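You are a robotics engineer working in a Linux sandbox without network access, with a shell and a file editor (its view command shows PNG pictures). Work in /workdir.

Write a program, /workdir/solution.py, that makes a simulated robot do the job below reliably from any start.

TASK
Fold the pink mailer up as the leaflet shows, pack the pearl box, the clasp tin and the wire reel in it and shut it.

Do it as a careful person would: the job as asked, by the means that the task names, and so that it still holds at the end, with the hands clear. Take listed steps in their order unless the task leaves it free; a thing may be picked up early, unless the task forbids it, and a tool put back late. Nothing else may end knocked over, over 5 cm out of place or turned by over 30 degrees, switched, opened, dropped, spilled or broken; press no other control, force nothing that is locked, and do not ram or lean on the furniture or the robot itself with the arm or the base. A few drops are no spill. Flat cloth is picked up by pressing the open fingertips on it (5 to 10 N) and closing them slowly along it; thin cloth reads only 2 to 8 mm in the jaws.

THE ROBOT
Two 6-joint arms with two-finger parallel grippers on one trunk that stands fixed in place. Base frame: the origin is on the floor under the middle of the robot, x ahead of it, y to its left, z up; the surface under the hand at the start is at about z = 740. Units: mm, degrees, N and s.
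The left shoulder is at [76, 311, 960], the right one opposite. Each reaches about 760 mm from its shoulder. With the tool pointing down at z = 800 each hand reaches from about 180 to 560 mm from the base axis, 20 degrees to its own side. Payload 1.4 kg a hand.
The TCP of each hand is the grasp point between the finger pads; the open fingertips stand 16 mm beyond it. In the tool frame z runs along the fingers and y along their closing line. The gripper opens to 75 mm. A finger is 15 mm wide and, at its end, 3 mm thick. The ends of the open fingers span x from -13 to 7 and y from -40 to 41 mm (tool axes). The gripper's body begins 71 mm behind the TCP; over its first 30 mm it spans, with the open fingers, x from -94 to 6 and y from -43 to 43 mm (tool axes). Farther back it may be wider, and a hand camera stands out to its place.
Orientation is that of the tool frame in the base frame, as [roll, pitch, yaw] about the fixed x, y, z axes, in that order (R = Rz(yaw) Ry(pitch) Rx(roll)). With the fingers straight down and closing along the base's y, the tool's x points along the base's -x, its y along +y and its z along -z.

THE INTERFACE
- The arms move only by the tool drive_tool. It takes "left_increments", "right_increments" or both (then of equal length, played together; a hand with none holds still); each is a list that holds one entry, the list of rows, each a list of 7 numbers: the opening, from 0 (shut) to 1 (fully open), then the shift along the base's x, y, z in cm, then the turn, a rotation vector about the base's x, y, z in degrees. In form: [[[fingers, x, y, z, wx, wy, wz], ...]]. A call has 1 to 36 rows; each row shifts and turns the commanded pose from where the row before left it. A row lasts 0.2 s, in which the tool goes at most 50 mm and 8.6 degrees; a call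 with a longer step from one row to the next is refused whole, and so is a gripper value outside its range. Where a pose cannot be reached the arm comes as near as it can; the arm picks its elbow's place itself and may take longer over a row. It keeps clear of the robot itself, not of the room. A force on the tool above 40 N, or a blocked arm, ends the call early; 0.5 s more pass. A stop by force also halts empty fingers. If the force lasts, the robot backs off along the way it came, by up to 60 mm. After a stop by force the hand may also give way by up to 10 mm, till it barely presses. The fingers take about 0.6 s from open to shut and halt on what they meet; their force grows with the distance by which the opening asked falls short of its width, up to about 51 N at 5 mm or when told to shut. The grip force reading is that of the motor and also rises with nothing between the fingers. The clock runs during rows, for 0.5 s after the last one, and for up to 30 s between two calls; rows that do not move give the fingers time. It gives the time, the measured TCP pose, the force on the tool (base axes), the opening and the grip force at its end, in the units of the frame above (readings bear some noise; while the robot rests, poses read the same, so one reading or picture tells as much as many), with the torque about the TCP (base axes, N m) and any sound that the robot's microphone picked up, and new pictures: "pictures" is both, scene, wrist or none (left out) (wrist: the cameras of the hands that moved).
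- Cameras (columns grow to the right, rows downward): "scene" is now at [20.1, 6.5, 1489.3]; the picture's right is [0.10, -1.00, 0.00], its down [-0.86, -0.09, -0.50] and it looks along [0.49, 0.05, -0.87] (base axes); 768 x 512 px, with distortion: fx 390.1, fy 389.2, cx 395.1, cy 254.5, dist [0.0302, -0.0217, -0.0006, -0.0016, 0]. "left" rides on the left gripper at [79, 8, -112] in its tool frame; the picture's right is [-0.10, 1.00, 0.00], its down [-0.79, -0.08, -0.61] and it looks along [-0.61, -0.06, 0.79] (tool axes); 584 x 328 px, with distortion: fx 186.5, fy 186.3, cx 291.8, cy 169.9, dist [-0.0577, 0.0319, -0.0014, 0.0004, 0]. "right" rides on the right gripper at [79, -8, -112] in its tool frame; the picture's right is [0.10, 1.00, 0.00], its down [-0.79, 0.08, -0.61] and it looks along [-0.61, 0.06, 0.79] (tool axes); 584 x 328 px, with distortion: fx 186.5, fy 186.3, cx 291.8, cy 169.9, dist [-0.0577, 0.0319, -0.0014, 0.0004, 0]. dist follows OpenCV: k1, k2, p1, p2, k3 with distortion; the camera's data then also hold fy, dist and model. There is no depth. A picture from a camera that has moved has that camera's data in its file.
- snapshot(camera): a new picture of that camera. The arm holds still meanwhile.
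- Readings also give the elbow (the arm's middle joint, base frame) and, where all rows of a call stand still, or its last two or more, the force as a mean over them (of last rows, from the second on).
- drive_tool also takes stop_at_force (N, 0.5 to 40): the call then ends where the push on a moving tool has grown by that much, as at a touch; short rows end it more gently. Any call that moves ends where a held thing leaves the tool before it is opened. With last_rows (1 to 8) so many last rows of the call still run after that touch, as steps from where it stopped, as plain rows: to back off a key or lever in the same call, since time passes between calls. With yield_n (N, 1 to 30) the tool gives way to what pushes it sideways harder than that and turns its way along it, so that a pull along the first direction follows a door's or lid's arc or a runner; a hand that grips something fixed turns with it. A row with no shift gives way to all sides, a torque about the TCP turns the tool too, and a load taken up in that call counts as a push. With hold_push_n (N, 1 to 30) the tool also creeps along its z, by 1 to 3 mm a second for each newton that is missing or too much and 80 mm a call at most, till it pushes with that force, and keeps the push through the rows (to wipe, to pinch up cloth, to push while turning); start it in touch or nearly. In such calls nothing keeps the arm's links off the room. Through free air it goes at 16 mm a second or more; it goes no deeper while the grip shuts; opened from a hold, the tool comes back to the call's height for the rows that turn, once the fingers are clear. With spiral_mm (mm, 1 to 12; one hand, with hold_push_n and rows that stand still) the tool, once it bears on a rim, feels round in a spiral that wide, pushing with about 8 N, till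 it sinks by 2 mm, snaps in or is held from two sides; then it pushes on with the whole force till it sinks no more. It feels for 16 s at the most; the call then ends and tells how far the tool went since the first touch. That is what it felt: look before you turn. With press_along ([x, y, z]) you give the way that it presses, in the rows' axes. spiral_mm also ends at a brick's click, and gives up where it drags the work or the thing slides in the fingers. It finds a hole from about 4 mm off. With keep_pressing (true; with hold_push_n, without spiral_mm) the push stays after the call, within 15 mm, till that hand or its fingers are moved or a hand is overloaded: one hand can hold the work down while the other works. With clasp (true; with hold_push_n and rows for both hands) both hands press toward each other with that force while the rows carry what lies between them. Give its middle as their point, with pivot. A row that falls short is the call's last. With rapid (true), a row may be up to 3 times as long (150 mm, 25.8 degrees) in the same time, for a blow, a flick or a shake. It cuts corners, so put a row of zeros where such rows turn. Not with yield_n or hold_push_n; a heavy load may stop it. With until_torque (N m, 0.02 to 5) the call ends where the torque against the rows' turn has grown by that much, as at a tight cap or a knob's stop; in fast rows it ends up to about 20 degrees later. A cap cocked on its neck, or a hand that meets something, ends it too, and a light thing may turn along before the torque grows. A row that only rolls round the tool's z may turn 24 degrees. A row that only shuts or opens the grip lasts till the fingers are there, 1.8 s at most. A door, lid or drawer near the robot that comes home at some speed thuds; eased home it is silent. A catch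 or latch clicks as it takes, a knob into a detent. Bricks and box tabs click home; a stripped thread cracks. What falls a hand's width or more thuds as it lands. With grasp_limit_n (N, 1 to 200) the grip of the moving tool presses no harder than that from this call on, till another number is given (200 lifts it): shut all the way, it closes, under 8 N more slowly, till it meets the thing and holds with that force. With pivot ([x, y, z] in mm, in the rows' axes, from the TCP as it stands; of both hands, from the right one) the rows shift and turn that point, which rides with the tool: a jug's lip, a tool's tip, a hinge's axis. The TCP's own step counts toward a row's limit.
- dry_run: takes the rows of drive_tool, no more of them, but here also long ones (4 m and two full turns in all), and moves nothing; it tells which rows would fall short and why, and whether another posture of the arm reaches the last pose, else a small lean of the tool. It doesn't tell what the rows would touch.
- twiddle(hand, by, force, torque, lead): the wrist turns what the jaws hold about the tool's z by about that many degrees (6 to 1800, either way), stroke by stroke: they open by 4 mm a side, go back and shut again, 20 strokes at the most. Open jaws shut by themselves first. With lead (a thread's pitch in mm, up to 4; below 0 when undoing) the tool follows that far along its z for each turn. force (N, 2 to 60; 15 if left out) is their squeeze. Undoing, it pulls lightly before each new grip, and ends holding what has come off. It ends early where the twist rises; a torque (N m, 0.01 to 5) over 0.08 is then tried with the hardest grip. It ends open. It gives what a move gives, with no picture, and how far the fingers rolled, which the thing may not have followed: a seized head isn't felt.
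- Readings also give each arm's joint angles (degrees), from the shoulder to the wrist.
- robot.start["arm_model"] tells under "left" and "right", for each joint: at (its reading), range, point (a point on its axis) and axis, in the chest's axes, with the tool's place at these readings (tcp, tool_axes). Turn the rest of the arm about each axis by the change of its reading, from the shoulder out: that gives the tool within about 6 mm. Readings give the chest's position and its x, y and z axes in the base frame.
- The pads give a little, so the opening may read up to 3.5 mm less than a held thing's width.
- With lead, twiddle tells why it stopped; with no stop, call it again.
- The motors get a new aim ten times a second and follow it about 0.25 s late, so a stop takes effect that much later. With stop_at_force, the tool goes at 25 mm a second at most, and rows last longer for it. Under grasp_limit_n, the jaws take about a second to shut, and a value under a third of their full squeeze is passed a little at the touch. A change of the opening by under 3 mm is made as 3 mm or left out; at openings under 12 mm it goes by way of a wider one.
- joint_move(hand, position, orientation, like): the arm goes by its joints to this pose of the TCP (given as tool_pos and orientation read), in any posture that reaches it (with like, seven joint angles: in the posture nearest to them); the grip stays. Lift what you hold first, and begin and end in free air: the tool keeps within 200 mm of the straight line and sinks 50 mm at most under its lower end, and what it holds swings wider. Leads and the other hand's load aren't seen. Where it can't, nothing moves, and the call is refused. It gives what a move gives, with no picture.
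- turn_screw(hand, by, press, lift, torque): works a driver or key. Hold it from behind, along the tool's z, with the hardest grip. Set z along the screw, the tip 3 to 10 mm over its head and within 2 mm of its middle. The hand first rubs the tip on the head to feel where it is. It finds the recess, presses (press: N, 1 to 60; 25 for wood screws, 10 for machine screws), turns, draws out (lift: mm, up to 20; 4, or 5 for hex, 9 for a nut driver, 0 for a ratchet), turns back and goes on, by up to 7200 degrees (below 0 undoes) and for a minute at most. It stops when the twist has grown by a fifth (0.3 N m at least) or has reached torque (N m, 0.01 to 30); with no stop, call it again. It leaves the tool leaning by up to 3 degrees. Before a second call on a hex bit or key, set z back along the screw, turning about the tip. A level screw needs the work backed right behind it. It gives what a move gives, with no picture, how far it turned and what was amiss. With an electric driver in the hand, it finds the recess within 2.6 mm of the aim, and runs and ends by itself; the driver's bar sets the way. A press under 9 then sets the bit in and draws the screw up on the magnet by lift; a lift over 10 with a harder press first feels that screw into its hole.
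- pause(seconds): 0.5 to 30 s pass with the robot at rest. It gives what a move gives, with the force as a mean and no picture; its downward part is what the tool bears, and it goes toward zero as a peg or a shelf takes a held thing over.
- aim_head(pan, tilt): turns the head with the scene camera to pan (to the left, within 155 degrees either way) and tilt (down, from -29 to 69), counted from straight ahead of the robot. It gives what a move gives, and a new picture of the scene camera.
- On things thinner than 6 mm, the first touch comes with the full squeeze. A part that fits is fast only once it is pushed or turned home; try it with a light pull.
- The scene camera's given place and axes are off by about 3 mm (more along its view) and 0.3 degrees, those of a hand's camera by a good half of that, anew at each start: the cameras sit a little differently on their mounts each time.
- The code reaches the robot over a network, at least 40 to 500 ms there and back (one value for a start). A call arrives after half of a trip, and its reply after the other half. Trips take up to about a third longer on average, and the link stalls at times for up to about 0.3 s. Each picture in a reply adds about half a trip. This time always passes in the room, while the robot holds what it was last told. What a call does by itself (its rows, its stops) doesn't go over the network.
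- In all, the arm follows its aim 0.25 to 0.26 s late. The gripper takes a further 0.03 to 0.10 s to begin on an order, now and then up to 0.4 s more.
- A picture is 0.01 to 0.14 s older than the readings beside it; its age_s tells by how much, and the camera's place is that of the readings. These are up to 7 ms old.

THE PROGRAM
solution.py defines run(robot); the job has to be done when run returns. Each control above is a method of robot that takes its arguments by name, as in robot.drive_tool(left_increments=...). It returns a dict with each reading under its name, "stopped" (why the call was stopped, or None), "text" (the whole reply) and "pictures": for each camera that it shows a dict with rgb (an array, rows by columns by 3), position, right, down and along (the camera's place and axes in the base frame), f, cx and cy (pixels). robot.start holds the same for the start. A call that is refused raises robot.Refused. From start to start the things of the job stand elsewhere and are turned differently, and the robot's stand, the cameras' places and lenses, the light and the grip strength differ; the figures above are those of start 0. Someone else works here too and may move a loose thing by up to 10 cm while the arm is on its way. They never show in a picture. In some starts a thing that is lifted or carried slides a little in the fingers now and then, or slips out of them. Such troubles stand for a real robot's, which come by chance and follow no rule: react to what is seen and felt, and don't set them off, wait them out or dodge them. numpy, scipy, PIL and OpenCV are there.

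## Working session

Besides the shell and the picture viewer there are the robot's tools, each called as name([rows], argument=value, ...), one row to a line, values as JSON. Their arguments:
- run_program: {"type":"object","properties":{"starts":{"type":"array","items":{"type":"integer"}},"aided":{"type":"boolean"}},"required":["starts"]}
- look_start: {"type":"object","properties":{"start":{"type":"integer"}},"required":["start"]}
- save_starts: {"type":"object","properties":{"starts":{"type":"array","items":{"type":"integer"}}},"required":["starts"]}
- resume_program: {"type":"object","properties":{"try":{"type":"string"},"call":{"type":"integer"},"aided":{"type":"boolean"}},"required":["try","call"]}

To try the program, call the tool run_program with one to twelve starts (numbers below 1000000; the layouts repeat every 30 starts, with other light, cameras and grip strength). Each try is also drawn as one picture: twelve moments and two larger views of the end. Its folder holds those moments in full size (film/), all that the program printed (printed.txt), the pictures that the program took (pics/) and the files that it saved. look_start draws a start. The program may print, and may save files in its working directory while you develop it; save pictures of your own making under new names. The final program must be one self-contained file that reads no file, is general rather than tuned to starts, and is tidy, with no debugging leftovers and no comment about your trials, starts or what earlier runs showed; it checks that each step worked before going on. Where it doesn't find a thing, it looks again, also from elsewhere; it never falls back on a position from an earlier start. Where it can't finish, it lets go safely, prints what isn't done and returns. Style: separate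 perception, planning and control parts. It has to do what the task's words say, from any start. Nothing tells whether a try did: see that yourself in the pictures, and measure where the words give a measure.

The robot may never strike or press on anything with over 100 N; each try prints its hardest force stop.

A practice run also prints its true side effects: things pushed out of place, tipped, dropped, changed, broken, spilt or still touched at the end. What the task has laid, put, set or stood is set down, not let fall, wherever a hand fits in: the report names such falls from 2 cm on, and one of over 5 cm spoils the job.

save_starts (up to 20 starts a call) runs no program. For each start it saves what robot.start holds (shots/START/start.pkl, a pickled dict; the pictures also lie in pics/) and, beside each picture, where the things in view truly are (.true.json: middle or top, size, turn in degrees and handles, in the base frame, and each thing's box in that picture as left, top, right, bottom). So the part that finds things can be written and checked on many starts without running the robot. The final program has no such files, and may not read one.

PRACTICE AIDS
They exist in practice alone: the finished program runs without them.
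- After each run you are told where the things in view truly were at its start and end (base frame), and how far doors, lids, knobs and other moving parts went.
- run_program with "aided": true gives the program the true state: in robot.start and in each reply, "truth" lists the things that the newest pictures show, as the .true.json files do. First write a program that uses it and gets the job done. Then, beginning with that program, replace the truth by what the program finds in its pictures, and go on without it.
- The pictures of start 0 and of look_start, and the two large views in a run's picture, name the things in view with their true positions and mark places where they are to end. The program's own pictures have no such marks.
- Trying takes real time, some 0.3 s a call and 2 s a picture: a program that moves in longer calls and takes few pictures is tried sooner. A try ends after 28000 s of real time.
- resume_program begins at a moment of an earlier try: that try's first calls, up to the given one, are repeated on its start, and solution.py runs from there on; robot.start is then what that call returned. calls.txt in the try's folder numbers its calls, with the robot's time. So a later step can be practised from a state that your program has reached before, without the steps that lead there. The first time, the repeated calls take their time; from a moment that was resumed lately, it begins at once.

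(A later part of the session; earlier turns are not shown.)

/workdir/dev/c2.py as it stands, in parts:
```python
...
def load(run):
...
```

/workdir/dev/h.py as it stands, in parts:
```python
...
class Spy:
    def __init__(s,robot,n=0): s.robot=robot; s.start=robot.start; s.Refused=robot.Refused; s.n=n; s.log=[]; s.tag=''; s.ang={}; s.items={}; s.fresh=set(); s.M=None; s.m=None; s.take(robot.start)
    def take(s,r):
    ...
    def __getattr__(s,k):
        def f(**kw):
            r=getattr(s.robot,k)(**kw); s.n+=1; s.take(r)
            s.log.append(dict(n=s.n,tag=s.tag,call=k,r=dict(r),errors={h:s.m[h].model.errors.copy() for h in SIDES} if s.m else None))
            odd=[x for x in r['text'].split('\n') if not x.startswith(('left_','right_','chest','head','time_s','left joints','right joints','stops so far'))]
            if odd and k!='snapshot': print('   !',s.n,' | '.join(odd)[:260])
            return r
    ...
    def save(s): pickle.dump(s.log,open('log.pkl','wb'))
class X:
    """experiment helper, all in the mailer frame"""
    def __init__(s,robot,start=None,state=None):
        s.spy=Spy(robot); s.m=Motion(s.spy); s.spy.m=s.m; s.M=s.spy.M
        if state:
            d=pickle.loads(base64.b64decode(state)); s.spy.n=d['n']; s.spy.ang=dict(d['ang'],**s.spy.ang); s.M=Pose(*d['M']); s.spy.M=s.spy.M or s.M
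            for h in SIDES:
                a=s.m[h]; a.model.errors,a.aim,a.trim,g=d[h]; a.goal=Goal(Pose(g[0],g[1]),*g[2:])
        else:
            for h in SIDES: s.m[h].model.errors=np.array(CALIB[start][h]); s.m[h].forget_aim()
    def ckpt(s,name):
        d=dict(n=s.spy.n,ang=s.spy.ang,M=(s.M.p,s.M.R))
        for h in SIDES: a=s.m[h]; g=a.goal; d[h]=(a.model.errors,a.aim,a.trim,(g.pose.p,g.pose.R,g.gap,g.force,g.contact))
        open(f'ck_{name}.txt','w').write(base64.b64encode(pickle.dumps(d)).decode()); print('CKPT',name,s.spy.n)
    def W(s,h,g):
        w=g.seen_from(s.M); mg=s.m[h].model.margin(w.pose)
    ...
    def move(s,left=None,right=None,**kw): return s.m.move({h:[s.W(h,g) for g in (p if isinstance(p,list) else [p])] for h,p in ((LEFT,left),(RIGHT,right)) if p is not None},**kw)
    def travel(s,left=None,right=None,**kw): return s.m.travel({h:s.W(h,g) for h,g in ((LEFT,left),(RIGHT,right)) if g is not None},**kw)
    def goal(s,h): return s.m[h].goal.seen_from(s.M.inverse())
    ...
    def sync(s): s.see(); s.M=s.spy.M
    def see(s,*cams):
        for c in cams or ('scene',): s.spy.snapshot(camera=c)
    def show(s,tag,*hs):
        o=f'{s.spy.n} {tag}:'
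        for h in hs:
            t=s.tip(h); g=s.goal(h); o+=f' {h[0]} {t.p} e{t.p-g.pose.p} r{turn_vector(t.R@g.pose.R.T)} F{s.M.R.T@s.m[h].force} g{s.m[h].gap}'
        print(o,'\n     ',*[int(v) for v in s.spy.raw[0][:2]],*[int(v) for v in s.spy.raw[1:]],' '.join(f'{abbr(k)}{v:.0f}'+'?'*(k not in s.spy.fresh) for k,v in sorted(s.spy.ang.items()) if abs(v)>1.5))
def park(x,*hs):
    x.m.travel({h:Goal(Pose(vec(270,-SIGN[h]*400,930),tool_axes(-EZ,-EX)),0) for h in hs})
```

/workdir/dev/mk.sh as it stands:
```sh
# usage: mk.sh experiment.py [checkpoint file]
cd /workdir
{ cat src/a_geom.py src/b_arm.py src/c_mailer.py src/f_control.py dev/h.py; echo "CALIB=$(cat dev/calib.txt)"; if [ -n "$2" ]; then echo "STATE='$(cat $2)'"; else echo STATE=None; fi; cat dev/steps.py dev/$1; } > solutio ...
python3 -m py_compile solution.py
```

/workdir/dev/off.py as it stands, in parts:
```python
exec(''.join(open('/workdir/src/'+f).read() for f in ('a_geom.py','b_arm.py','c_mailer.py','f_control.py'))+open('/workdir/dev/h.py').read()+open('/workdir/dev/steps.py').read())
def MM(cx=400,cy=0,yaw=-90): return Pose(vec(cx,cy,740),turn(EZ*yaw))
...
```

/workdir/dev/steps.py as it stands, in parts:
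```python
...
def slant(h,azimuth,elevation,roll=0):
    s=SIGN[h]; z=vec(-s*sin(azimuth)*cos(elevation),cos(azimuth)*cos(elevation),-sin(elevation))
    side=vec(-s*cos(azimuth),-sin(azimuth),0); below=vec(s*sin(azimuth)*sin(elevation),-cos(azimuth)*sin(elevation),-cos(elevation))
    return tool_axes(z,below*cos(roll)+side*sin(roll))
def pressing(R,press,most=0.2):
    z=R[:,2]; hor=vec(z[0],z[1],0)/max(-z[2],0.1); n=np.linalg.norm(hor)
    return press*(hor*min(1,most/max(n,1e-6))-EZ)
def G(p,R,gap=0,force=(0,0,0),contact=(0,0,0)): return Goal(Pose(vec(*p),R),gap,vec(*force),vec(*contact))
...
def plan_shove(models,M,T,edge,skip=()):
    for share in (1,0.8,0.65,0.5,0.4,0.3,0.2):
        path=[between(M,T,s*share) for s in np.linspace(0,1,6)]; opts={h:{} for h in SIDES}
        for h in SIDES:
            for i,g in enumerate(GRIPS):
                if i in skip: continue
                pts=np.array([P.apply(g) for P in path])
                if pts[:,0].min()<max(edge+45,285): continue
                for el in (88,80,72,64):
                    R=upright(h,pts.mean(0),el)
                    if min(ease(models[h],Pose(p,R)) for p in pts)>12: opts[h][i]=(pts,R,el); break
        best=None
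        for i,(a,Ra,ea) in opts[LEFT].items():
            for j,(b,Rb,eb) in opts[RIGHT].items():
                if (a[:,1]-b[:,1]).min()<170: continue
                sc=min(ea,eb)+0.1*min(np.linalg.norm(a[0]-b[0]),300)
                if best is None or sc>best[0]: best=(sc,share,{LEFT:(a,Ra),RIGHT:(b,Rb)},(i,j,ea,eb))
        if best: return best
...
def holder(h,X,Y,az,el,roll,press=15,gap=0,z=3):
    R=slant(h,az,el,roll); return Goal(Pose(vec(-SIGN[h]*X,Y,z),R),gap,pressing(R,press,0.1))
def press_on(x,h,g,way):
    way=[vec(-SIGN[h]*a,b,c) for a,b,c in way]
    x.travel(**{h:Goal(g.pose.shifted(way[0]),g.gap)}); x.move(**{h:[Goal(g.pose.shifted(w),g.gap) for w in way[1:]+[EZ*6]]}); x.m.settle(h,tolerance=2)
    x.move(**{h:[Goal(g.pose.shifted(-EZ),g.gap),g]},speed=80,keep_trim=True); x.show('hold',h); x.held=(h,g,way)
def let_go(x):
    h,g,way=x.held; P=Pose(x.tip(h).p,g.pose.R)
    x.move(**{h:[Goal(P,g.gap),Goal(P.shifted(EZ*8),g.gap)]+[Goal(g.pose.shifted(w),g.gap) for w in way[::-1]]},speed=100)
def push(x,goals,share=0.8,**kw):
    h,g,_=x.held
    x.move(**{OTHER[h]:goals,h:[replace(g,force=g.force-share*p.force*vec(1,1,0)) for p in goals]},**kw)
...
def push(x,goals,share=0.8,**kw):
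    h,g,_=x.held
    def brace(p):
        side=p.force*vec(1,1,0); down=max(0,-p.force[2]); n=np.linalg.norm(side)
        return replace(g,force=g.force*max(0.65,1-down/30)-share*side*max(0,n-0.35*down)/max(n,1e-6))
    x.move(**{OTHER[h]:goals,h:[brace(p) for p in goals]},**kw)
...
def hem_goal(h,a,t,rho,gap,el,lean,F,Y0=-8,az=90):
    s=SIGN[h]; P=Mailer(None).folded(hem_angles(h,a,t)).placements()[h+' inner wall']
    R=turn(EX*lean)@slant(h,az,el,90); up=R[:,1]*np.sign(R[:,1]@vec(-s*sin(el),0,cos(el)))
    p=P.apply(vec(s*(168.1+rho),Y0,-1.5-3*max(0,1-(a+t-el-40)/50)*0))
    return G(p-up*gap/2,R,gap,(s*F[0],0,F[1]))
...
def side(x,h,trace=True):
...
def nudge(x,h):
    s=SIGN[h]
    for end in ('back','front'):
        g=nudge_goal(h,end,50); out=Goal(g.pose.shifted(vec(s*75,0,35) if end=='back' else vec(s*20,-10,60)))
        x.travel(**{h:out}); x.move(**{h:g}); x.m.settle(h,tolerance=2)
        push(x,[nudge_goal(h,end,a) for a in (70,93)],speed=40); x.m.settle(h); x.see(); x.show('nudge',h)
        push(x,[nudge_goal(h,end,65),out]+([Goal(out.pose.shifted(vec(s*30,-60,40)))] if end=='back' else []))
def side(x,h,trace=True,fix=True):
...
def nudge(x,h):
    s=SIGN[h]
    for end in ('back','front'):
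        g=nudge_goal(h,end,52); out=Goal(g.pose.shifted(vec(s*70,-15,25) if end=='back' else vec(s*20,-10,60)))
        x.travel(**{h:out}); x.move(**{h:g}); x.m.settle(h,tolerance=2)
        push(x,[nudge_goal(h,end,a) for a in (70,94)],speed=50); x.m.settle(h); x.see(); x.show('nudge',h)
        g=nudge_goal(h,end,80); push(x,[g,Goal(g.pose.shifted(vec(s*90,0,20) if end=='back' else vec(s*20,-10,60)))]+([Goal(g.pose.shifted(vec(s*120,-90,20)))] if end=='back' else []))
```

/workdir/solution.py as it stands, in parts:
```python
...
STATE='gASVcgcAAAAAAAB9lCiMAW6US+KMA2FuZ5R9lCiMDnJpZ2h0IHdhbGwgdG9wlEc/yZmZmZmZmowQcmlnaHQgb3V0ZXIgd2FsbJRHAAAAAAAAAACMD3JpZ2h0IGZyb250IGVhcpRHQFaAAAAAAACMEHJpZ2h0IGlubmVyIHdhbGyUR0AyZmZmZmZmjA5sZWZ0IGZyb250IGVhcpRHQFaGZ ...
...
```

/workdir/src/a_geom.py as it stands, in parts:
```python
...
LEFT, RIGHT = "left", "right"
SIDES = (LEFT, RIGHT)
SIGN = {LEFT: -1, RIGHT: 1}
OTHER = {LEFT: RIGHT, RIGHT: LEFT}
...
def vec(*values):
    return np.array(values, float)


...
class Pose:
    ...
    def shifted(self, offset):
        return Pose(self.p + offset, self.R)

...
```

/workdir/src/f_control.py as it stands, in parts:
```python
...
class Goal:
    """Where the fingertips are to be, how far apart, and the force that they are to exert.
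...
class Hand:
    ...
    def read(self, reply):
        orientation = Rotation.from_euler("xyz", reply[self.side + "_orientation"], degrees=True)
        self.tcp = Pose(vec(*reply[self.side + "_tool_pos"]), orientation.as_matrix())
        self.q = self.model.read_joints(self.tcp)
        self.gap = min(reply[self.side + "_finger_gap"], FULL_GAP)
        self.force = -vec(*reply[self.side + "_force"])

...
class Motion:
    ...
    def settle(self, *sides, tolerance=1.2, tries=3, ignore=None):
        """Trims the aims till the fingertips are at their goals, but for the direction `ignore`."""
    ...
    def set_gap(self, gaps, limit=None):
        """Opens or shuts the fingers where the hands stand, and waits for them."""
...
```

View /workdir/pics/leaf.png

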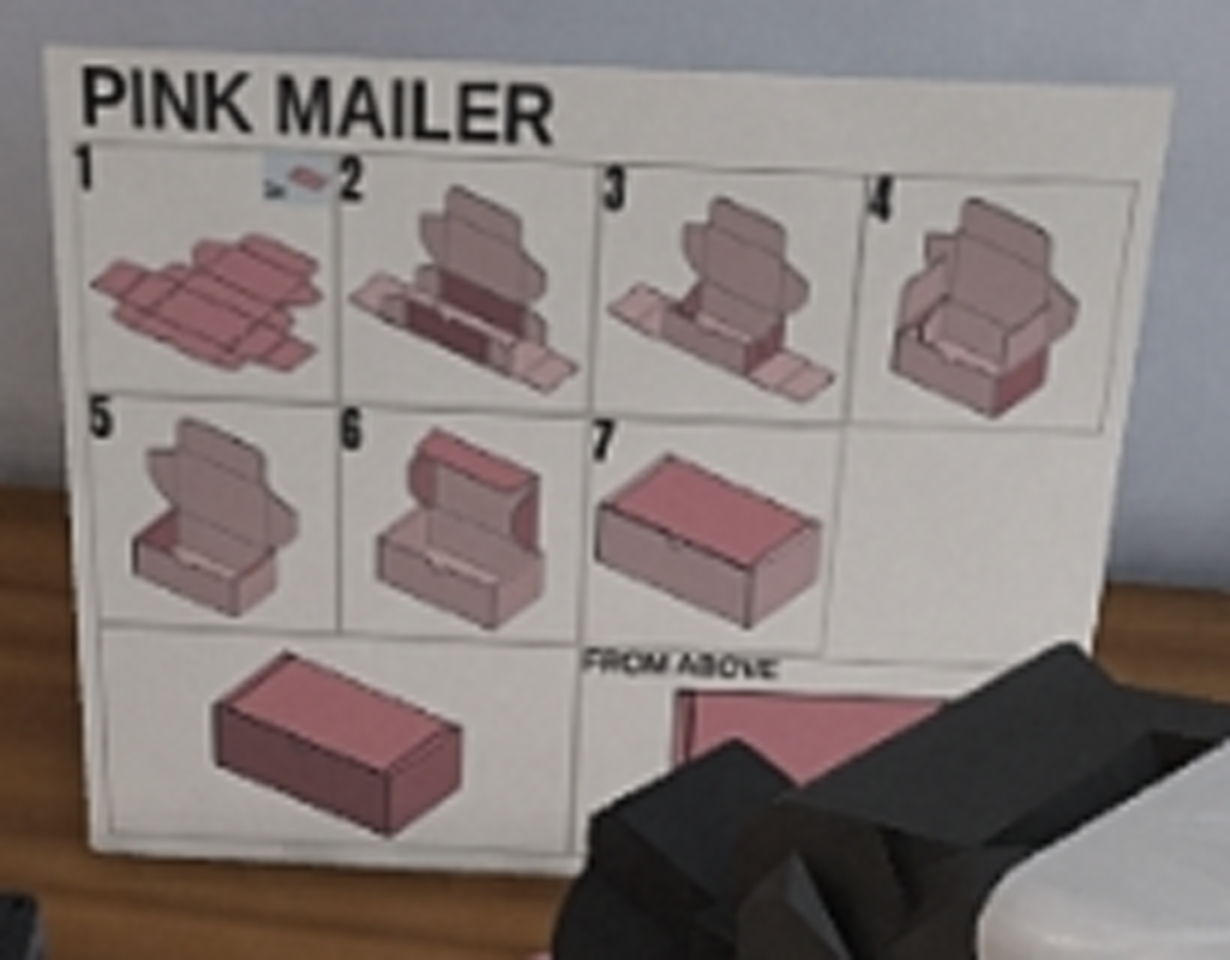

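```bash
cd /workdir; cut -c1-200 runs/052_start8/printed.txt | head -60; ls runs/052_start8/pics | grep png | tr '\n' ' '; cat dev/mont.py
```

```text
227 go: 
      438 -5 -86 0 BW72 FW78 LBE90 LFE90 LIW16 RBE90? RFE90 RIW18 RLW22
230 hold: l [-55.7  -8.7   5.1] e[2.3 0.3 2.1] r[-0.1 -0.1  0.2] F[ -0.2  -0.3 -15.6] g0.0 
      438 -5 -86 0 BW72 FW78 LBE90 LFE90 LIW16 RBE90 RFE90 RIW18? RLW22?
236 nudge: r [111.5  52.9 127.4] e[-0.5  0.1  0.8] r[0.2 0.1 0.1] F[-0.4 -0.7  0.3] g0.0 
      438 -5 -86 0 BW90 FW78 LBE90 LFE90 LIW16? RBE90 RFE90 RIW18? RLW23
244 nudge: r [ 71.4 -61.4  44.2] e[ 1.4 -3.  -2.5] r[-0.8 -0.1  0. ] F[-1.5  2.7  0. ] g0.0 
      438 -5 -86 0 BW84 FW92 LBE90 LFE90 LIW16? RBE90 RFE90 RIW18? RLW23?
255 (50, 44): r [141.   -7.  101.3] e[1.4 1.  0.2] r[ 0.3 -0.5 -0.4] F[-1.3 -4.   2.6] g0.0 
      438 -5 -86 0 BW84 FW88 LBE90 LFE90 LIW16? RBE90 RFE90 RIW32 RLW23 ROW52 RWT8
258 (60, 54): r [129.3  -3.   78.4] e[5.9 3.2 2. ] r[ 0.2 -0.2 -0.9] F[-4.8 -1.1 -1.3] g59.8 
      438 -5 -86 0 BW71 FW88 LBE90 LFE90 LIW16? RBE90 RFE90 RIW28 RLW63 ROW67 RWT6
260 (70, 75): r [104.9  -0.3  69.8] e[7.7 2.8 0.6] r[ 0.5 -0.1 -0.9] F[-3.3  0.9  1.8] g59.8 
      438 -5 -86 0 BW69 FW88 LBE90 LFE90 LIW16? RBE90 RFE90 RIW20 RLW109 ROW90 RWT4
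262 (78, 100): r [85.1  2.  64. ] e[-0.4  4.3  4.6] r[ 1.   0.2 -0.2] F[-2.   0.6 -0.3] g53.9 
      438 -4 -86 0 BW68 FW88 LBE90 LFE90 LIW16? RBE96 RFE90 RIW39 RLW57 ROW90 RWT45
264 (85, 125): r [75.3  0.3 55.3] e[-6.3  6.5 10.5] r[1.6 1.6 0.4] F[-2.7  2.7 -2.4] g44.0 
      438 -4 -86 0 BW68 FW88 LBE90 LFE90 LIW16? RBE97 RFE90 RIW61 RLW57 ROW90 RWT49
266 (89, 150): r [79.2  2.1 49.7] e[-6.1 10.  17. ] r[2.6 1.1 0.2] F[-3.5  3.6 -8.5] g33.0 
      438 -4 -86 0 BW68 FW88 LBE90 LFE90 LIW16? RBE93 RFE91 RIW94 RLW57 ROW90 RWT37
268 (90, 168): r [81.9  2.4 49.4] e[-9.  10.4 19.1] r[2.7 1.3 0.3] F[-4.2  4.9 -6.9] g28.6 
      438 -4 -86 0 BW68 FW88 LBE90 LFE90 LIW16? RBE92 RFE91 RIW104 RLW57 ROW90 RWT30
270 (90, 180): r [85.4  3.7 50.2] e[-9.4 11.7 20.7] r[3.5 1.5 0.1] F[ 0.1  2.1 -7.1] g27.9 
      438 -4 -86 0 BW68 FW88 LBE90 LFE90 LIW16? RBE90 RFE90 RIW108 RLW57 ROW90 RWT27
272 pinch: r [85.7  3.6 49.9] e[-9.1 11.6 20.4] r[3.4 1.5 0. ] F[-1.   2.7 -7.5] g27.5 
      438 -4 -86 0 BW68 FW88 LBE90 LFE90 LIW16? RBE90 RFE90 RIW109 RLW57 ROW90 RWT26
   ! 273 right hand out of reach, approached as far as the arm can: row 1 (row 1: the arm can't take that pose from this posture; short by 0.0 mm and 4.0 degrees)
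279 end: 
      437 -5 -87 0 BW68 FW88 LBE90? LFE90 LIW16 RBE84 RFE90 RIW62 RLW56 ROW43 RWT26
CKPT side1 279
283 hold: r [ 55.8 -10.5   3.9] e[-2.2 -1.5  0.9] r[-0.3  1.   0.7] F[ -0.5   3.2 -16.8] g0.0 
      437 -5 -87 0 BW68 FW88 LBE90 LFE90 LIW16? RBE84 RFE90 RIW81 RLW56 ROW30 RWT31
302 pinch: l [-85.    2.9  48.5] e[ 9.8 10.9 19. ] r[ 2.6 -1.8  0.1] F[ 0.7  1.7 -9.6] g28.4 
      437 -6 -87 0 BW69 FW88 LBE90 LFE90 LIW109 LOW90 LWT27 RBE84 RFE90 RIW81 RLW56? ROW32 RWT31
308 end: 
      431 -3 -84 0 BW69 FW88 LBE88 LFE90 LIW62 LOW51 LWT26 RBE84? RFE90 RIW62 RLW56 ROW41 RWT26
CKPT sides 308
274_scene.png 275_scene.png 284_scene.png 292_scene.png 303_scene.png 306_scene.png 308_scene.png 310_scene.png 312_scene.png 314_scene.png 316_scene.png 318_scene.png 320_scene.png 327_scene.png 351_scene.png 357_scene.png import sys,glob,cv2,numpy as np
# usage: mont.py run pattern-list cols scale [gamma]
run=glob.glob(f'/workdir/runs/{sys.argv[1]}_*')[0]
fs=[]
for pat in sys.argv[2].split(','): fs+=sorted(glob.glob(f'{run}/pics/{pat}.png'))
cols=int(sys.argv[3]); sc=float(sys.argv[4]); ims=[]
for f in fs:
    im=cv2.imread(f)
    if 'scene' in f: im=cv2.resize(im[150:355,210:575],(584,328),interpolation=cv2.INTER_CUBIC)
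    im=cv2.resize(im,None,fx=sc,fy=sc,interpolation=cv2.INTER_CUBIC if sc>1 else cv2.INTER_AREA)
    im=(255*(im/255.)**0.75).astype(np.uint8)
    cv2.putText(im,f.split('/')[-1][:-4],(3,14),0,0.5,(0,255,0),1); ims.append(im)
while len(ims)%cols: ims.append(ims[0]*0)
cv2.imwrite('/workdir/pics/t.png',np.vstack([np.hstack(ims[i:i+cols]) for i in range(0,len(ims),cols)]))
```

```bash
cd /workdir; python3 dev/mont.py 052 '303*,306*,308*,310*,312*,316*' 2 1.1
```

```text
(no output)
```

View /workdir/pics/t.png

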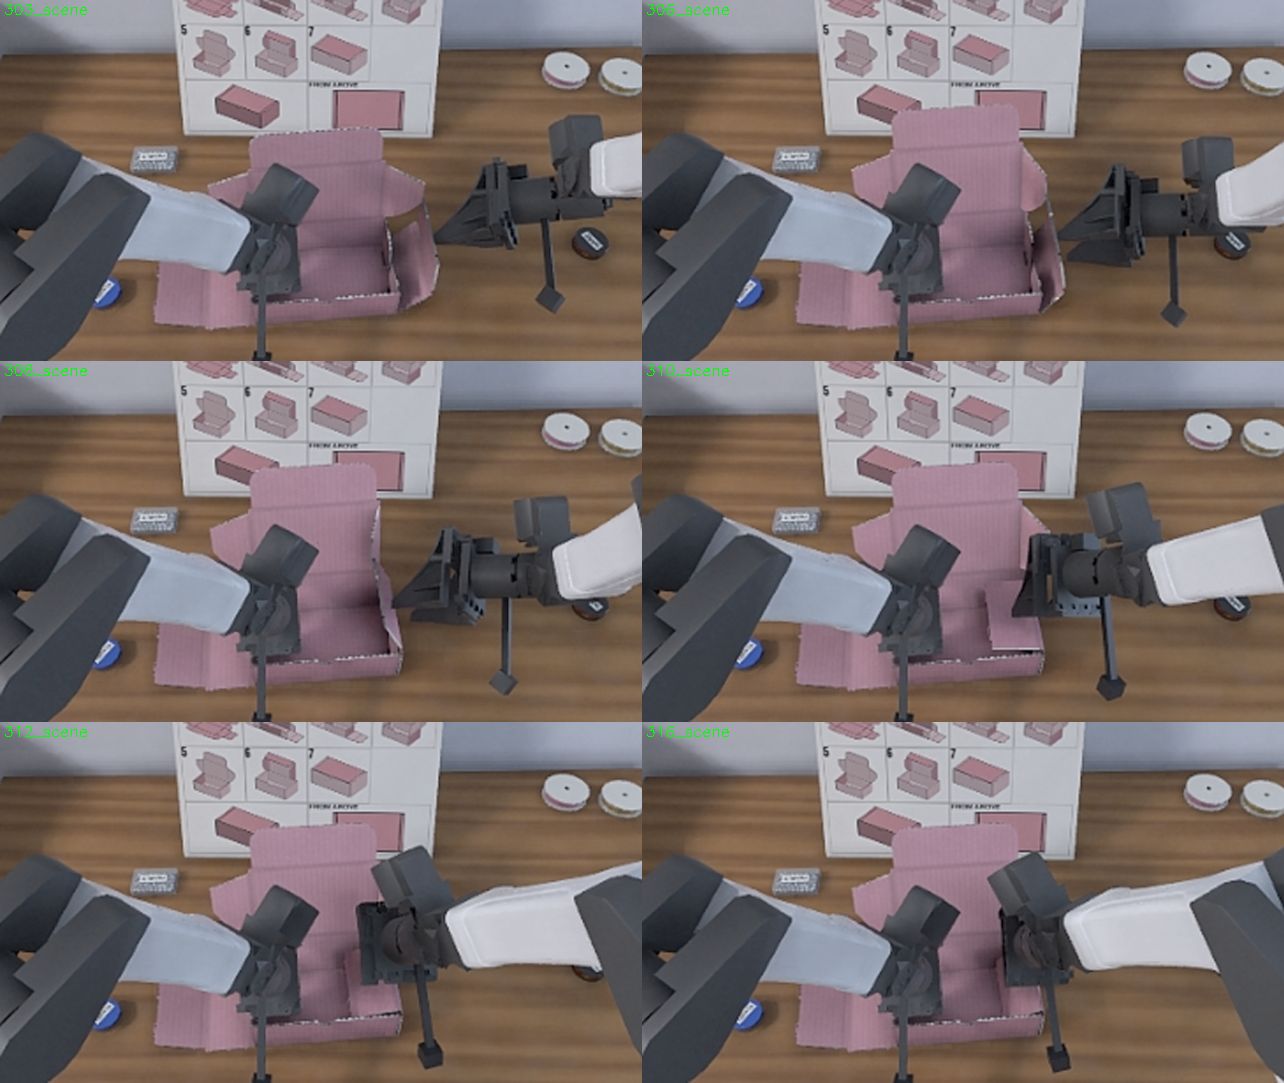

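```bash
cd /workdir; cat > dev/e27.py <<'EOF'
def run(robot):
    x=X(robot,8,STATE)
    try:
        x.sync(); x.show('go')
        side(x,LEFT); park(x,LEFT,RIGHT); x.sync(); x.show('end'); x.ckpt('side1')
    finally: x.spy.save()
EOF
sh dev/mk.sh e27.py runs/049_start8/ck_ears.txt
```

```text
(no output)
```

resume_program(try="049_start8", call=226, aided=true)

```text
start 8: the program ran to its end; ended at 523 s after 54 calls; force stops 0; side effects: none; picture: runs/053_start8/film.png
truly, at the start (base frame, mm): pink mailer middle [394.0, -21.0, 741.0], turned -88.0 degrees; pearl box middle [666.0, 266.0, 748.0], turned 91.0 degrees; pink mailer inside top [398.0, -21.0, 743.0], turned -88.0 degrees; clasp tin middle [423.0, 296.0, 748.0], turned 148.0 degrees; wire reel middle [491.0, -398.0, 748.0], turned 29.0 degrees; pink mailer right wall top middle [400.0, -186.0, 741.0], turned to 0.0 degrees (shut 90.0, open 0.0); pink mailer right outer wall middle [399.0, -151.0, 741.0], turned to -0.0 degrees (shut 90.0, open 0.0); pink mailer right front ear middle [312.0, -144.0, 741.0], turned to -0.0 degrees (shut 90.0, open 0.0); pink mailer right inner wall middle [402.0, -220.0, 741.0], turned to 0.0 degrees (shut 90.0, open 0.0); pink mailer left front ear middle [303.0, 95.0, 741.0], turned to -0.0 degrees (shut 90.0, open 0.0); pink mailer left outer wall middle [389.0, 109.0, 741.0], turned to -0.0 degrees (shut 90.0, open 0.0); pink mailer left wall top middle [387.0, 144.0, 741.0], turned to 0.0 degrees (shut 90.0, open 0.0); pink mailer right back ear middle [485.0, -138.0, 741.0], turned to 0.0 degrees (shut 90.0, open 0.0); pink mailer left inner wall middle [386.0, 178.0, 741.0], turned to 0.0 degrees (shut 90.0, open 0.0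); pink mailer front wall middle [306.0, -25.0, 741.0], turned to 0.0 degrees (shut 90.0, open 0.0); pink mailer left back ear middle [476.0, 102.0, 741.0], turned to 0.0 degrees (shut 90.0, open 0.0)
truly, at the end (base frame, mm): pink mailer middle [438.0, -4.0, 741.0], turned -86.0 degrees; pearl box middle [666.0, 266.0, 748.0], turned 91.0 degrees; pink mailer inside top [442.0, -4.0, 743.0], turned -86.0 degrees; clasp tin middle [423.0, 273.0, 748.0], turned 148.0 degrees; wire reel middle [491.0, -398.0, 748.0], turned 29.0 degrees; pink mailer right inner wall middle [451.0, -202.0, 751.0], turned to 18.4 degrees (shut 90.0, open 0.0); pink mailer left wall top middle [428.0, 133.0, 794.0], turned to 50.9 degrees (shut 90.0, open 0.0); pink mailer right wall top middle [449.0, -169.0, 742.0], turned to 0.2 degrees (shut 90.0, open 0.0); pink mailer left inner wall middle [430.0, 108.0, 816.0], turned to 39.2 degrees (shut 90.0, open 0.0); pink mailer left outer wall middle [430.0, 114.0, 766.0], turned to 50.4 degrees (shut 90.0, open 0.0); pink mailer right front ear middle [412.0, -101.0, 773.0], turned to 89.9 degrees (shut 90.0, open 0.0); pink mailer left lid wing middle [496.0, 110.0, 859.0], turned to 1.4 degrees (shut 90.0, open 0.0); pink mailer left front ear middle [399.0, 88.0, 773.0], turned to 89.2 degrees (shut 90.0, open 0.0); pink mailer right outer wall middle [447.0, -134.0, 742.0], turned to 0.1 degrees (shut 90.0, open 0.0); pink mailer right lid wing middle [504.0, -109.0, 860.0], turned to 21.1 degrees (shut 90.0, open 0.0); pink mailer left back ear middle [466.0, 93.0, 774.0], turned to 88.4 degrees (shut 90.0, open 0.0)
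truly, parts that move: pink mailer right wall top turns from 90 (shut) to 0 (open) degrees: 0 at the start, 0 to 0.2 on the way, 0.2 at the end; pink mailer right outer wall turns from 90 (shut) to 0 (open) degrees: -0 at the start, -0 to 0.1 on the way, 0.1 at the end; pink mailer right front ear turns from 90 (shut) to 0 (open) degrees: -0 at the start, -0 to 90 on the way, 89.9 at the end; pink mailer right inner wall turns from 90 (shut) to 0 (open) degrees: 0 at the start, 0 to 18.4 on the way, 18.4 at the end; pink mailer left front ear turns from 90 (shut) to 0 (open) degrees: -0 at the start, -0 to 90.1 on the way, 89.2 at the end; pink mailer left outer wall turns from 90 (shut) to 0 (open) degrees: -0 at the start, -0 to 90.4 on the way, 50.4 at the end; pink mailer left wall top turns from 90 (shut) to 0 (open) degrees: 0 at the start, 0 to 95.2 on the way, 50.9 at the end; pink mailer right back ear turns from 90 (shut) to 0 (open) degrees: 0 at the start, 0 to 89.9 on the way, 89.8 at the end
227 go: 
      438 -5 -86 0 BW72 FW78 LBE90 LFE90 LIW16 RBE90? RFE90 RIW18 RLW22
230 hold: r [ 56.6 -10.1   4.4] e[-1.4 -1.1  1.4] r[-0.   0.6  0.3] F[  1.6   0.3 -14.2] g0.0 
      438 -5 -86 0 BW72 FW78 LBE90 LFE90 LIW16? RBE90 RFE90 RIW18 RLW22
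238 nudge: l [-112.3   54.2  128.5] e[-0.3  1.5  1.9] r[0.6 0.2 0.2] F[1.  0.4 0.1] g0.0 
      438 -5 -86 0 BW92 FW78 LBE90 LFE90 LIW16? LLW9 lid3 RBE90 RFE90 RIW18 RLW21
246 nudge: l [-70.5 -59.5  44.1] e[-0.5 -1.2 -2.7] r[-0.3  0.   0. ] F[ 0.2  1.6 -1.9] g0.0 
      438 -5 -86 0 BW85 FW92 LBE90 LFE90 LIW16? RBE90 RFE90 RIW18? RLW21
257 (50, 44): l [-139.4   -7.    99.9] e[ 0.2  1.  -1.3] r[-0.2 -0.   0.5] F[ 2.6 -2.4  1.3] g0.0 
      438 -5 -86 0 BW85 FW88 LBE90 LFE90 LIW30 LOW54 LWT9 RBE90 RFE90 RIW18? RLW21?
260 (60, 54): l [-123.    -5.6   74.5] e[ 0.5  0.6 -2. ] r[-0.3 -0.   0.2] F[ 2.   1.3 -2.1] g60.1 
      438 -5 -86 0 BW85 FW88 LBE90 LFE90 LIW29 LOW70 LWT8 RBE90 RFE90 RIW18? RLW21?
262 (70, 75): l [-95.7  -6.1  69.6] e[ 1.6 -2.9  0.4] r[-1.1 -0.5 -0.2] F[ 1.1 -1.3  0.5] g60.1 
      438 -5 -86 0 BW85 FW88 LBE90 LFE90 LIW30 LOW90 LWT10 RBE90 RFE90 RIW18? RLW21?
264 (78, 100): l [-81.3  -2.6  60.3] e[ 4.2 -0.3  1. ] r[-0.4 -1.  -0.2] F[ 1.8  1.1 -1.2] g53.9 
      438 -5 -86 0 BW85 FW88 LBE90 LFE90 LIW37 LOW90 LWT51 RBE90 RFE90 RIW18? RLW21?
266 (85, 125): l [-75.6  -1.8  48.4] e[6.  4.5 3.6] r[ 1.1 -1.7 -0.2] F[ 2.4  1.1 -2.5] g45.3 
      438 -5 -86 0 BW85 FW88 LBE90 LFE90 LIW37 LOW90 LWT78 RBE90 RFE90 RIW18? RLW21?
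268 (89, 150): l [-81.3  -0.8  39.8] e[4.  7.1 7.1] r[ 1.6 -0.6  0.1] F[ 4.5  2.  -4.1] g32.1 
      438 -5 -86 0 BW85 FW88 LBE90 LFE90 LIW48 LOW90 LWT94 lid2 RBE90 RFE90 RIW18? RLW21?
270 (90, 168): l [-87.4  -0.6  38.3] e[3.5 7.4 8. ] r[1.8 0.  0.3] F[ 3.8  2.  -2.7] g19.8 
      438 -5 -86 0 BW85 FW88 LBE90 LFE90 LIW67 LOW90 LWT94 RBE90 RFE90 RIW18? RLW21?
272 (90, 180): l [-90.6   0.8  38.7] e[4.2 8.8 9.2] r[ 2.3 -0.5  0.5] F[-0.5 -0.1 -2.3] g17.4 
      438 -5 -86 0 BW85 FW88 LBE90 LFE90 LIW73 LOW90 LWT90 RBE90 RFE90 RIW18? RLW21?
274 pinch: l [-90.6   0.8  38.7] e[4.2 8.8 9.2] r[ 2.2 -0.5  0.5] F[-0.  -0.5 -2.9] g17.4 
      438 -5 -86 0 BW85 FW88 LBE90 LFE90 LIW74 LOW90 LWT90 RBE90 RFE90 RIW18? RLW21?
280 end: 
      438 -4 -86 0 BW84 FW88 LBE88 LFE89 LIW39 LOW50 LWT51 lid2 RBE90? RFE90 RIW18 RLW21
CKPT side1 280
```

```bash
cd /workdir; python3 - <<'EOF'
s=open('dev/h.py').read()
s=s.replace("""if s.m else None))
""","""if s.m else None,state=s.x.state() if s.x else None))
""").replace("s.M=None; s.m=None;","s.M=None; s.m=None; s.x=None;")
s=s.replace("s.spy.m=s.m; s.M=s.spy.M","s.spy.m=s.m; s.M=s.spy.M; s.held=None; s.spy.x=s")
s=s.replace("""    def ckpt(s,name):
        d=dict(n=s.spy.n,ang=s.spy.ang,M=(s.M.p,s.M.R))
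""","""    def ckpt(s,name): print('CKPT',name,s.spy.n)
    def state(s):
        d=dict(n=s.spy.n,ang=s.spy.ang,M=(s.M.p,s.M.R))
        if s.held: h,g,way=s.held; d['held']=(h,(g.pose.p,g.pose.R,g.gap,g.force,g.contact),way)
""").replace("""        open(f'ck_{name}.txt','w').write(base64.b64encode(pickle.dumps(d)).decode()); print('CKPT',name,s.spy.n)
""","""        return base64.b64encode(pickle.dumps(d)).decode()
""").replace("""            for h in SIDES:
                a=s.m[h]; a.model.errors""","""            if 'held' in d: h,g,way=d['held']; s.held=(h,Goal(Pose(g[0],g[1]),*g[2:]),way)
            for h in SIDES:
                a=s.m[h]; a.model.errors""")
open('dev/h.py','w').write(s)
EOF
cat > dev/mk.sh <<'EOF'
# usage: mk.sh experiment.py [checkpoint file | run call]
cd /workdir
if [ -n "$3" ]; then python3 -c "
import pickle,glob
L=pickle.load(open(glob.glob('runs/$2_*/log.pkl')[0],'rb')); print([e for e in L if e['n']==$3][0]['state'],end='')" > /tmp/state.txt; F=/tmp/state.txt; else F=$2; fi
{ cat src/a_geom.py src/b_arm.py src/c_mailer.py src/f_control.py dev/h.py; echo "CALIB=$(cat dev/calib.txt)"; if [ -n "$F" ]; then echo "STATE='$(cat $F)'"; else echo STATE=None; fi; cat dev/steps.py dev/$1; } > solution.py
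python3 -m py_compile solution.py
EOF
cat >> dev/steps.py <<'EOF'
HEM=[(8,24,45,0,30,0,(0,0.4)),(30,37,45,0,28,0,(-0.5,0.2)),(50,44,45,0,24,4,(-0.8,0)),(55,48,45,30,22,6,(-0.8,0)),(60,54,45,60,20,8,(-1,-0.3)),(70,75,45,60,32,18,(-1.2,-1)),
     (78,100,47,56,60,30,(-1.2,-1.5)),(85,125,50,50,81,30,(-1.5,-2)),(89,150,50,36,89,30,(-2,-2.5))]
def side(x,h,trace=True,fix=True):
    press_on(x,OTHER[h],holder(OTHER[h],-58,-9,14,62,12),[(-10,-30,110),(0,-5,50)]); s=SIGN[h]; R=slant(h,78,30,90)
    if fix: nudge(x,h)
    x.travel(**{h:G((s*255,-8,70),R)}); x.move(**{h:G((s*245,-8,8),R)}); x.m.settle(h)
    x.move(**{h:G((s*217,-8,8),R)},speed=40,keep_trim=True)
    for k,w in enumerate(HEM):
        push(x,[hem_goal(h,*w,az=np.interp(w[4],(30,70),(78,90)))],speed=50)
        if trace and k>5: x.see(); x.show(str(w[:2]),h)
EOF
cat > dev/e27.py <<'EOF'
def run(robot):
    x=X(robot,8,STATE); h=LEFT
    try:
        x.sync(); x.show('go')
        side(x,LEFT)
        push(x,[hem_goal(h,90,166,48,22,90,30,(-1,-2))],speed=50); x.see(h,'scene'); x.show('166',h)
        g=hem_goal(h,90,180,45,10,90,30,(0,0))
        push(x,[replace(g,gap=20)],speed=50); x.see(h,'scene'); x.show('centred',h)
        for lim in (15,25,35,60):
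            x.m.set_gap({h:0},limit=lim); x.see(); x.show(f'pinch {lim}',h)
        x.m.set_gap({h:30}); x.see(h,'scene'); x.show('open',h)
    finally: x.spy.save()
EOF
sh dev/mk.sh e27.py runs/049_start8/ck_ears.txt
```

```text
(no output)
```

resume_program(try="049_start8", call=226, aided=true)

```text
start 8: the program ran to its end; ended at 514 s after 55 calls; force stops 0; side effects: mailer is still touched; picture: runs/054_start8/film.png
truly, at the start (base frame, mm): pink mailer middle [394.0, -21.0, 741.0], turned -88.0 degrees; pearl box middle [666.0, 266.0, 748.0], turned 91.0 degrees; pink mailer inside top [398.0, -21.0, 743.0], turned -88.0 degrees; clasp tin middle [423.0, 296.0, 748.0], turned 148.0 degrees; wire reel middle [491.0, -398.0, 748.0], turned 29.0 degrees; pink mailer right wall top middle [400.0, -186.0, 741.0], turned to 0.0 degrees (shut 90.0, open 0.0); pink mailer right outer wall middle [399.0, -151.0, 741.0], turned to -0.0 degrees (shut 90.0, open 0.0); pink mailer right front ear middle [312.0, -144.0, 741.0], turned to -0.0 degrees (shut 90.0, open 0.0); pink mailer right inner wall middle [402.0, -220.0, 741.0], turned to 0.0 degrees (shut 90.0, open 0.0); pink mailer left front ear middle [303.0, 95.0, 741.0], turned to -0.0 degrees (shut 90.0, open 0.0); pink mailer left outer wall middle [389.0, 109.0, 741.0], turned to -0.0 degrees (shut 90.0, open 0.0); pink mailer left wall top middle [387.0, 144.0, 741.0], turned to 0.0 degrees (shut 90.0, open 0.0); pink mailer right back ear middle [485.0, -138.0, 741.0], turned to 0.0 degrees (shut 90.0, open 0.0); pink mailer left inner wall middle [386.0, 178.0, 741.0], turned to 0.0 degrees (shut 90.0, open 0.0); pink mailer front wall middle [306.0, -25.0, 741.0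], turned to 0.0 degrees (shut 90.0, open 0.0); pink mailer left back ear middle [476.0, 102.0, 741.0], turned to 0.0 degrees (shut 90.0, open 0.0)
truly, at the end (base frame, mm): pink mailer middle [438.0, -5.0, 741.0], turned -86.0 degrees; pearl box middle [666.0, 266.0, 748.0], turned 91.0 degrees; pink mailer inside top [442.0, -4.0, 743.0], turned -86.0 degrees; clasp tin middle [424.0, 268.0, 748.0], turned 147.0 degrees; pink mailer left inner wall middle [432.0, 87.0, 775.0], turned to 102.7 degrees (shut 90.0, open 0.0); pink mailer left outer wall middle [432.0, 94.0, 773.0], turned to 89.7 degrees (shut 90.0, open 0.0); pink mailer left front ear middle [399.0, 88.0, 773.0], turned to 89.5 degrees (shut 90.0, open 0.0); pink mailer left wall top middle [432.0, 90.0, 805.0], turned to 76.5 degrees (shut 90.0, open 0.0); pink mailer right front ear middle [412.0, -102.0, 773.0], turned to 89.9 degrees (shut 90.0, open 0.0); pink mailer left back ear middle [466.0, 93.0, 774.0], turned to 89.5 degrees (shut 90.0, open 0.0); pink mailer right back ear middle [479.0, -97.0, 774.0], turned to 89.8 degrees (shut 90.0, open 0.0); pink mailer right outer wall middle [447.0, -134.0, 742.0], turned to 0.4 degrees (shut 90.0, open 0.0); pink mailer front wall middle [380.0, -8.0, 773.0], turned to 86.9 degrees (shut 90.0, open 0.0); pink mailer back wall middle [498.0, -1.0, 773.0], turned to 84.7 degrees (shut 90.0, open 0.0); pink mailer right wall top middle [449.0, -169.0, 742.0], turned to -0.0 degrees (shut 90.0, open 0.0); pink mailer left lid wing middle [497.0, 110.0, 859.0], turned to 1.4 degrees (shut 90.0, open 0.0)
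truly, parts that move: pink mailer right wall top turns from 90 (shut) to 0 (open) degrees: 0 at the start, 0 to 0.2 on the way, -0 at the end; pink mailer right outer wall turns from 90 (shut) to 0 (open) degrees: -0 at the start, -0 to 0.4 on the way, 0.4 at the end; pink mailer right front ear turns from 90 (shut) to 0 (open) degrees: -0 at the start, -0 to 90 on the way, 89.9 at the end; pink mailer right inner wall turns from 90 (shut) to 0 (open) degrees: 0 at the start, 0 to 18.4 on the way, 18.4 at the end; pink mailer left front ear turns from 90 (shut) to 0 (open) degrees: -0 at the start, -0 to 90.1 on the way, 89.5 at the end; pink mailer left outer wall turns from 90 (shut) to 0 (open) degrees: -0 at the start, -0 to 90.4 on the way, 89.7 at the end; pink mailer left wall top turns from 90 (shut) to 0 (open) degrees: 0 at the start, 0 to 96.3 on the way, 76.5 at the end; pink mailer right back ear turns from 90 (shut) to 0 (open) degrees: 0 at the start, 0 to 89.9 on the way, 89.8 at the end
227 go: 
      438 -5 -86 0 BW72 FW78 LBE90 LFE90 LIW16 RBE90? RFE90 RIW18 RLW22
230 hold: r [57.  -9.7  4.4] e[-1.  -0.7  1.4] r[0.1 0.5 0. ] F[  0.3   1.4 -17.5] g0.0 
      438 -5 -86 0 BW72 FW78 LBE90 LFE90 LIW16? RBE90 RFE90 RIW18 RLW22
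237 nudge: l [-113.4   53.7  126.3] e[-1.4  0.9 -0.2] r[0.1 0.3 0.2] F[ 0.9 -1.   0.6] g0.0 
      438 -5 -86 0 BW92 FW78 LBE90 LFE90 LIW16? LLW10 lid3 RBE90 RFE90 RIW18 RLW21
245 nudge: l [-71.  -59.6  44.5] e[-1.  -1.2 -2.2] r[-0.4  0.2 -0.1] F[ 0.6  2.8 -0.9] g0.0 
      438 -5 -86 0 BW85 FW92 LBE90 LFE90 LIW16? RBE90 RFE90 RIW18? RLW21
260 (78, 100): l [-82.1  -2.3  60.5] e[ 2.2 -0.2  1.6] r[-0.5 -0.6 -0.1] F[ 1.5  0.2 -1.2] g56.1 
      438 -5 -86 0 BW85 FW88 LBE90 LFE90 LIW36 LOW90 LWT51 RBE90 RFE90 RIW18? RLW21?
262 (85, 125): l [-73.2  -2.2  45.5] e[5.4 3.8 4.6] r[ 1.  -0.9 -0. ] F[ 2.1  0.9 -2.6] g50.2 
      438 -5 -86 0 BW85 FW88 LBE90 LFE90 LIW36 LOW90 LWT80 RBE90 RFE90 RIW18? RLW21?
264 (89, 150): l [-79.1  -2.2  29.4] e[4.5 5.7 5.4] r[ 1.  -0.6  0.3] F[ 0.2 -1.9 -3.6] g36.5 
      438 -5 -86 0 BW85 FW88 LBE90 LFE90 LIW49 LOW90 LWT95 RBE90 RFE90 RIW18? RLW21?
267 166: l [-84.3  -2.   26.9] e[5.  6.  7.8] r[ 1.6 -0.4  0.1] F[-2.  -2.9 -1.8] g27.1 
      438 -5 -86 0 BW85 FW88 LBE90 LFE90 LIW65 LOW90 LWT95 RBE90 RFE90 RIW18? RLW21?
270 centred: l [-89.6  -1.   26.2] e[5.2 7.  6.7] r[ 1.5 -1.   0.6] F[-2.1 -0.4  0.1] g22.4 
      438 -5 -86 0 BW85 FW88 LBE89 LFE89 LIW67 LOW89 LWT95 RBE90 RFE90 RIW18? RLW21?
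272 pinch 15: l [-89.1  -1.5  26. ] e[5.7 6.5 6.5] r[ 1.6 -0.9  0.5] F[-0.6 -0.7 -0.4] g21.8 
      438 -5 -86 0 BW85 FW88 LBE89 LFE89 LIW69 LOW89 LWT93 RBE90 RFE90 RIW18? RLW21?
274 pinch 25: l [-89.   -1.8  26.3] e[5.8 6.2 6.8] r[ 1.3 -1.5  0.5] F[ 1.   0.3 -0.7] g19.4 
      438 -5 -86 0 BW85 FW88 LBE90 LFE90 LIW79 LOW90 LWT86 RBE90 RFE90 RIW18? RLW21?
276 pinch 35: l [-89.2  -1.8  26.4] e[5.6 6.2 6.9] r[ 1.3 -1.5  0.5] F[ 1.1 -0.1 -1.8] g18.0 
      438 -5 -86 0 BW85 FW88 LBE90 LFE90 LIW86 LOW90 LWT80 RBE90 RFE90 RIW18? RLW21?
278 pinch 60: l [-93.8  -2.   26.6] e[1.  6.  7.1] r[ 1.4 -0.4  0.3] F[-0.8 -1.4 -0.6] g8.6 
      438 -5 -86 0 BW85 FW87 LBE90 LFE90 LIW109 LOW90 LWT71 RBE90 RFE90 RIW18? RLW21?
281 open: l [-94.2  -3.3  25.7] e[0.6 4.7 6.2] r[ 0.9 -0.3  0.4] F[ 0.5 -0.8  0.9] g30.6 
      438 -5 -86 0 BW85 FW87 LBE90 LFE90 LIW103 LOW90 LWT76 RBE90 RFE90 RIW18? RLW21?
```

```bash
cd /workdir; ls runs/054_start8/pics | grep png | tr '\n' ' '; python3 - <<'EOF'
import pickle
L=pickle.load(open('runs/054_start8/log.pkl','rb'))
for e in L[-6:]:
    print(e['n'],e['call'],e['r']['left_gripper_force'],[l for l in e['r']['text'].split('\n') if not l.startswith(('left','right','chest','head'))])
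for t in L[-1]['r']['truth']['things'] if isinstance(L[-1]['r']['truth'],dict) else L[-1]['r']['truth']:
    if 'left' in t['name']: print(t)
EOF
python3 dev/mont.py 054 '*left' 2 1.1
```

```text
274_scene.png 275_scene.png 285_scene.png 293_scene.png 308_scene.png 310_scene.png 312_scene.png 314_left.png 315_scene.png 317_left.png 318_scene.png 320_scene.png 322_scene.png 324_scene.png 326_scene.png 328_left.png 329_scene.png Traceback (most recent call last):
  File "<stdin>", line 4, in <module>
KeyError: 'left_gripper_force'
```

View /workdir/pics/t.png

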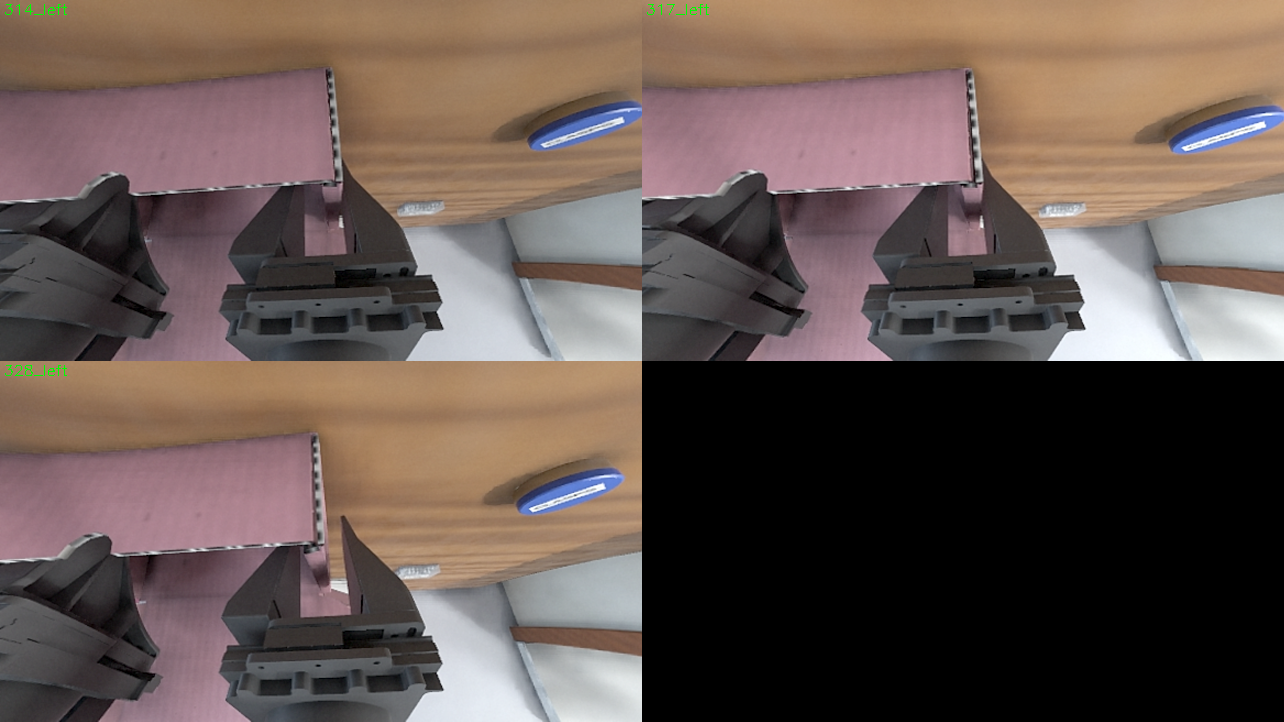

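```bash
cd /workdir; cat > dev/e28.py <<'EOF'
def run(robot):
    x=X(robot,8,STATE); h=LEFT; s=-1
    try:
        g=x.goal(h); x.move(left=Goal(g.pose.shifted(-g.pose.R[:,2]*70),30)); x.see(); x.show('out',h)
        R=slant(h,40,70,0)
        x.move(left=G((s*94,-5,85),R)); x.move(left=G((s*94,-5,71),R)); x.m.settle(h)
        for f in (5,10,15,20):
            x.move(left=Goal(Pose(vec(s*94,-5,66),R),0,pressing(R,f,0.1)),speed=50,keep_trim=True); x.see(); x.show(f'press {f}',h)
        x.move(left=[G((s*94,-5,68),R),G((s*94,-5,110),R)]); x.see(); x.show('off',h)
        park(x,LEFT); let_go(x); park(x,RIGHT); x.see(); x.show('end')
    finally: x.spy.save()
EOF
sh dev/mk.sh e28.py 054 279
```

```text
(no output)
```

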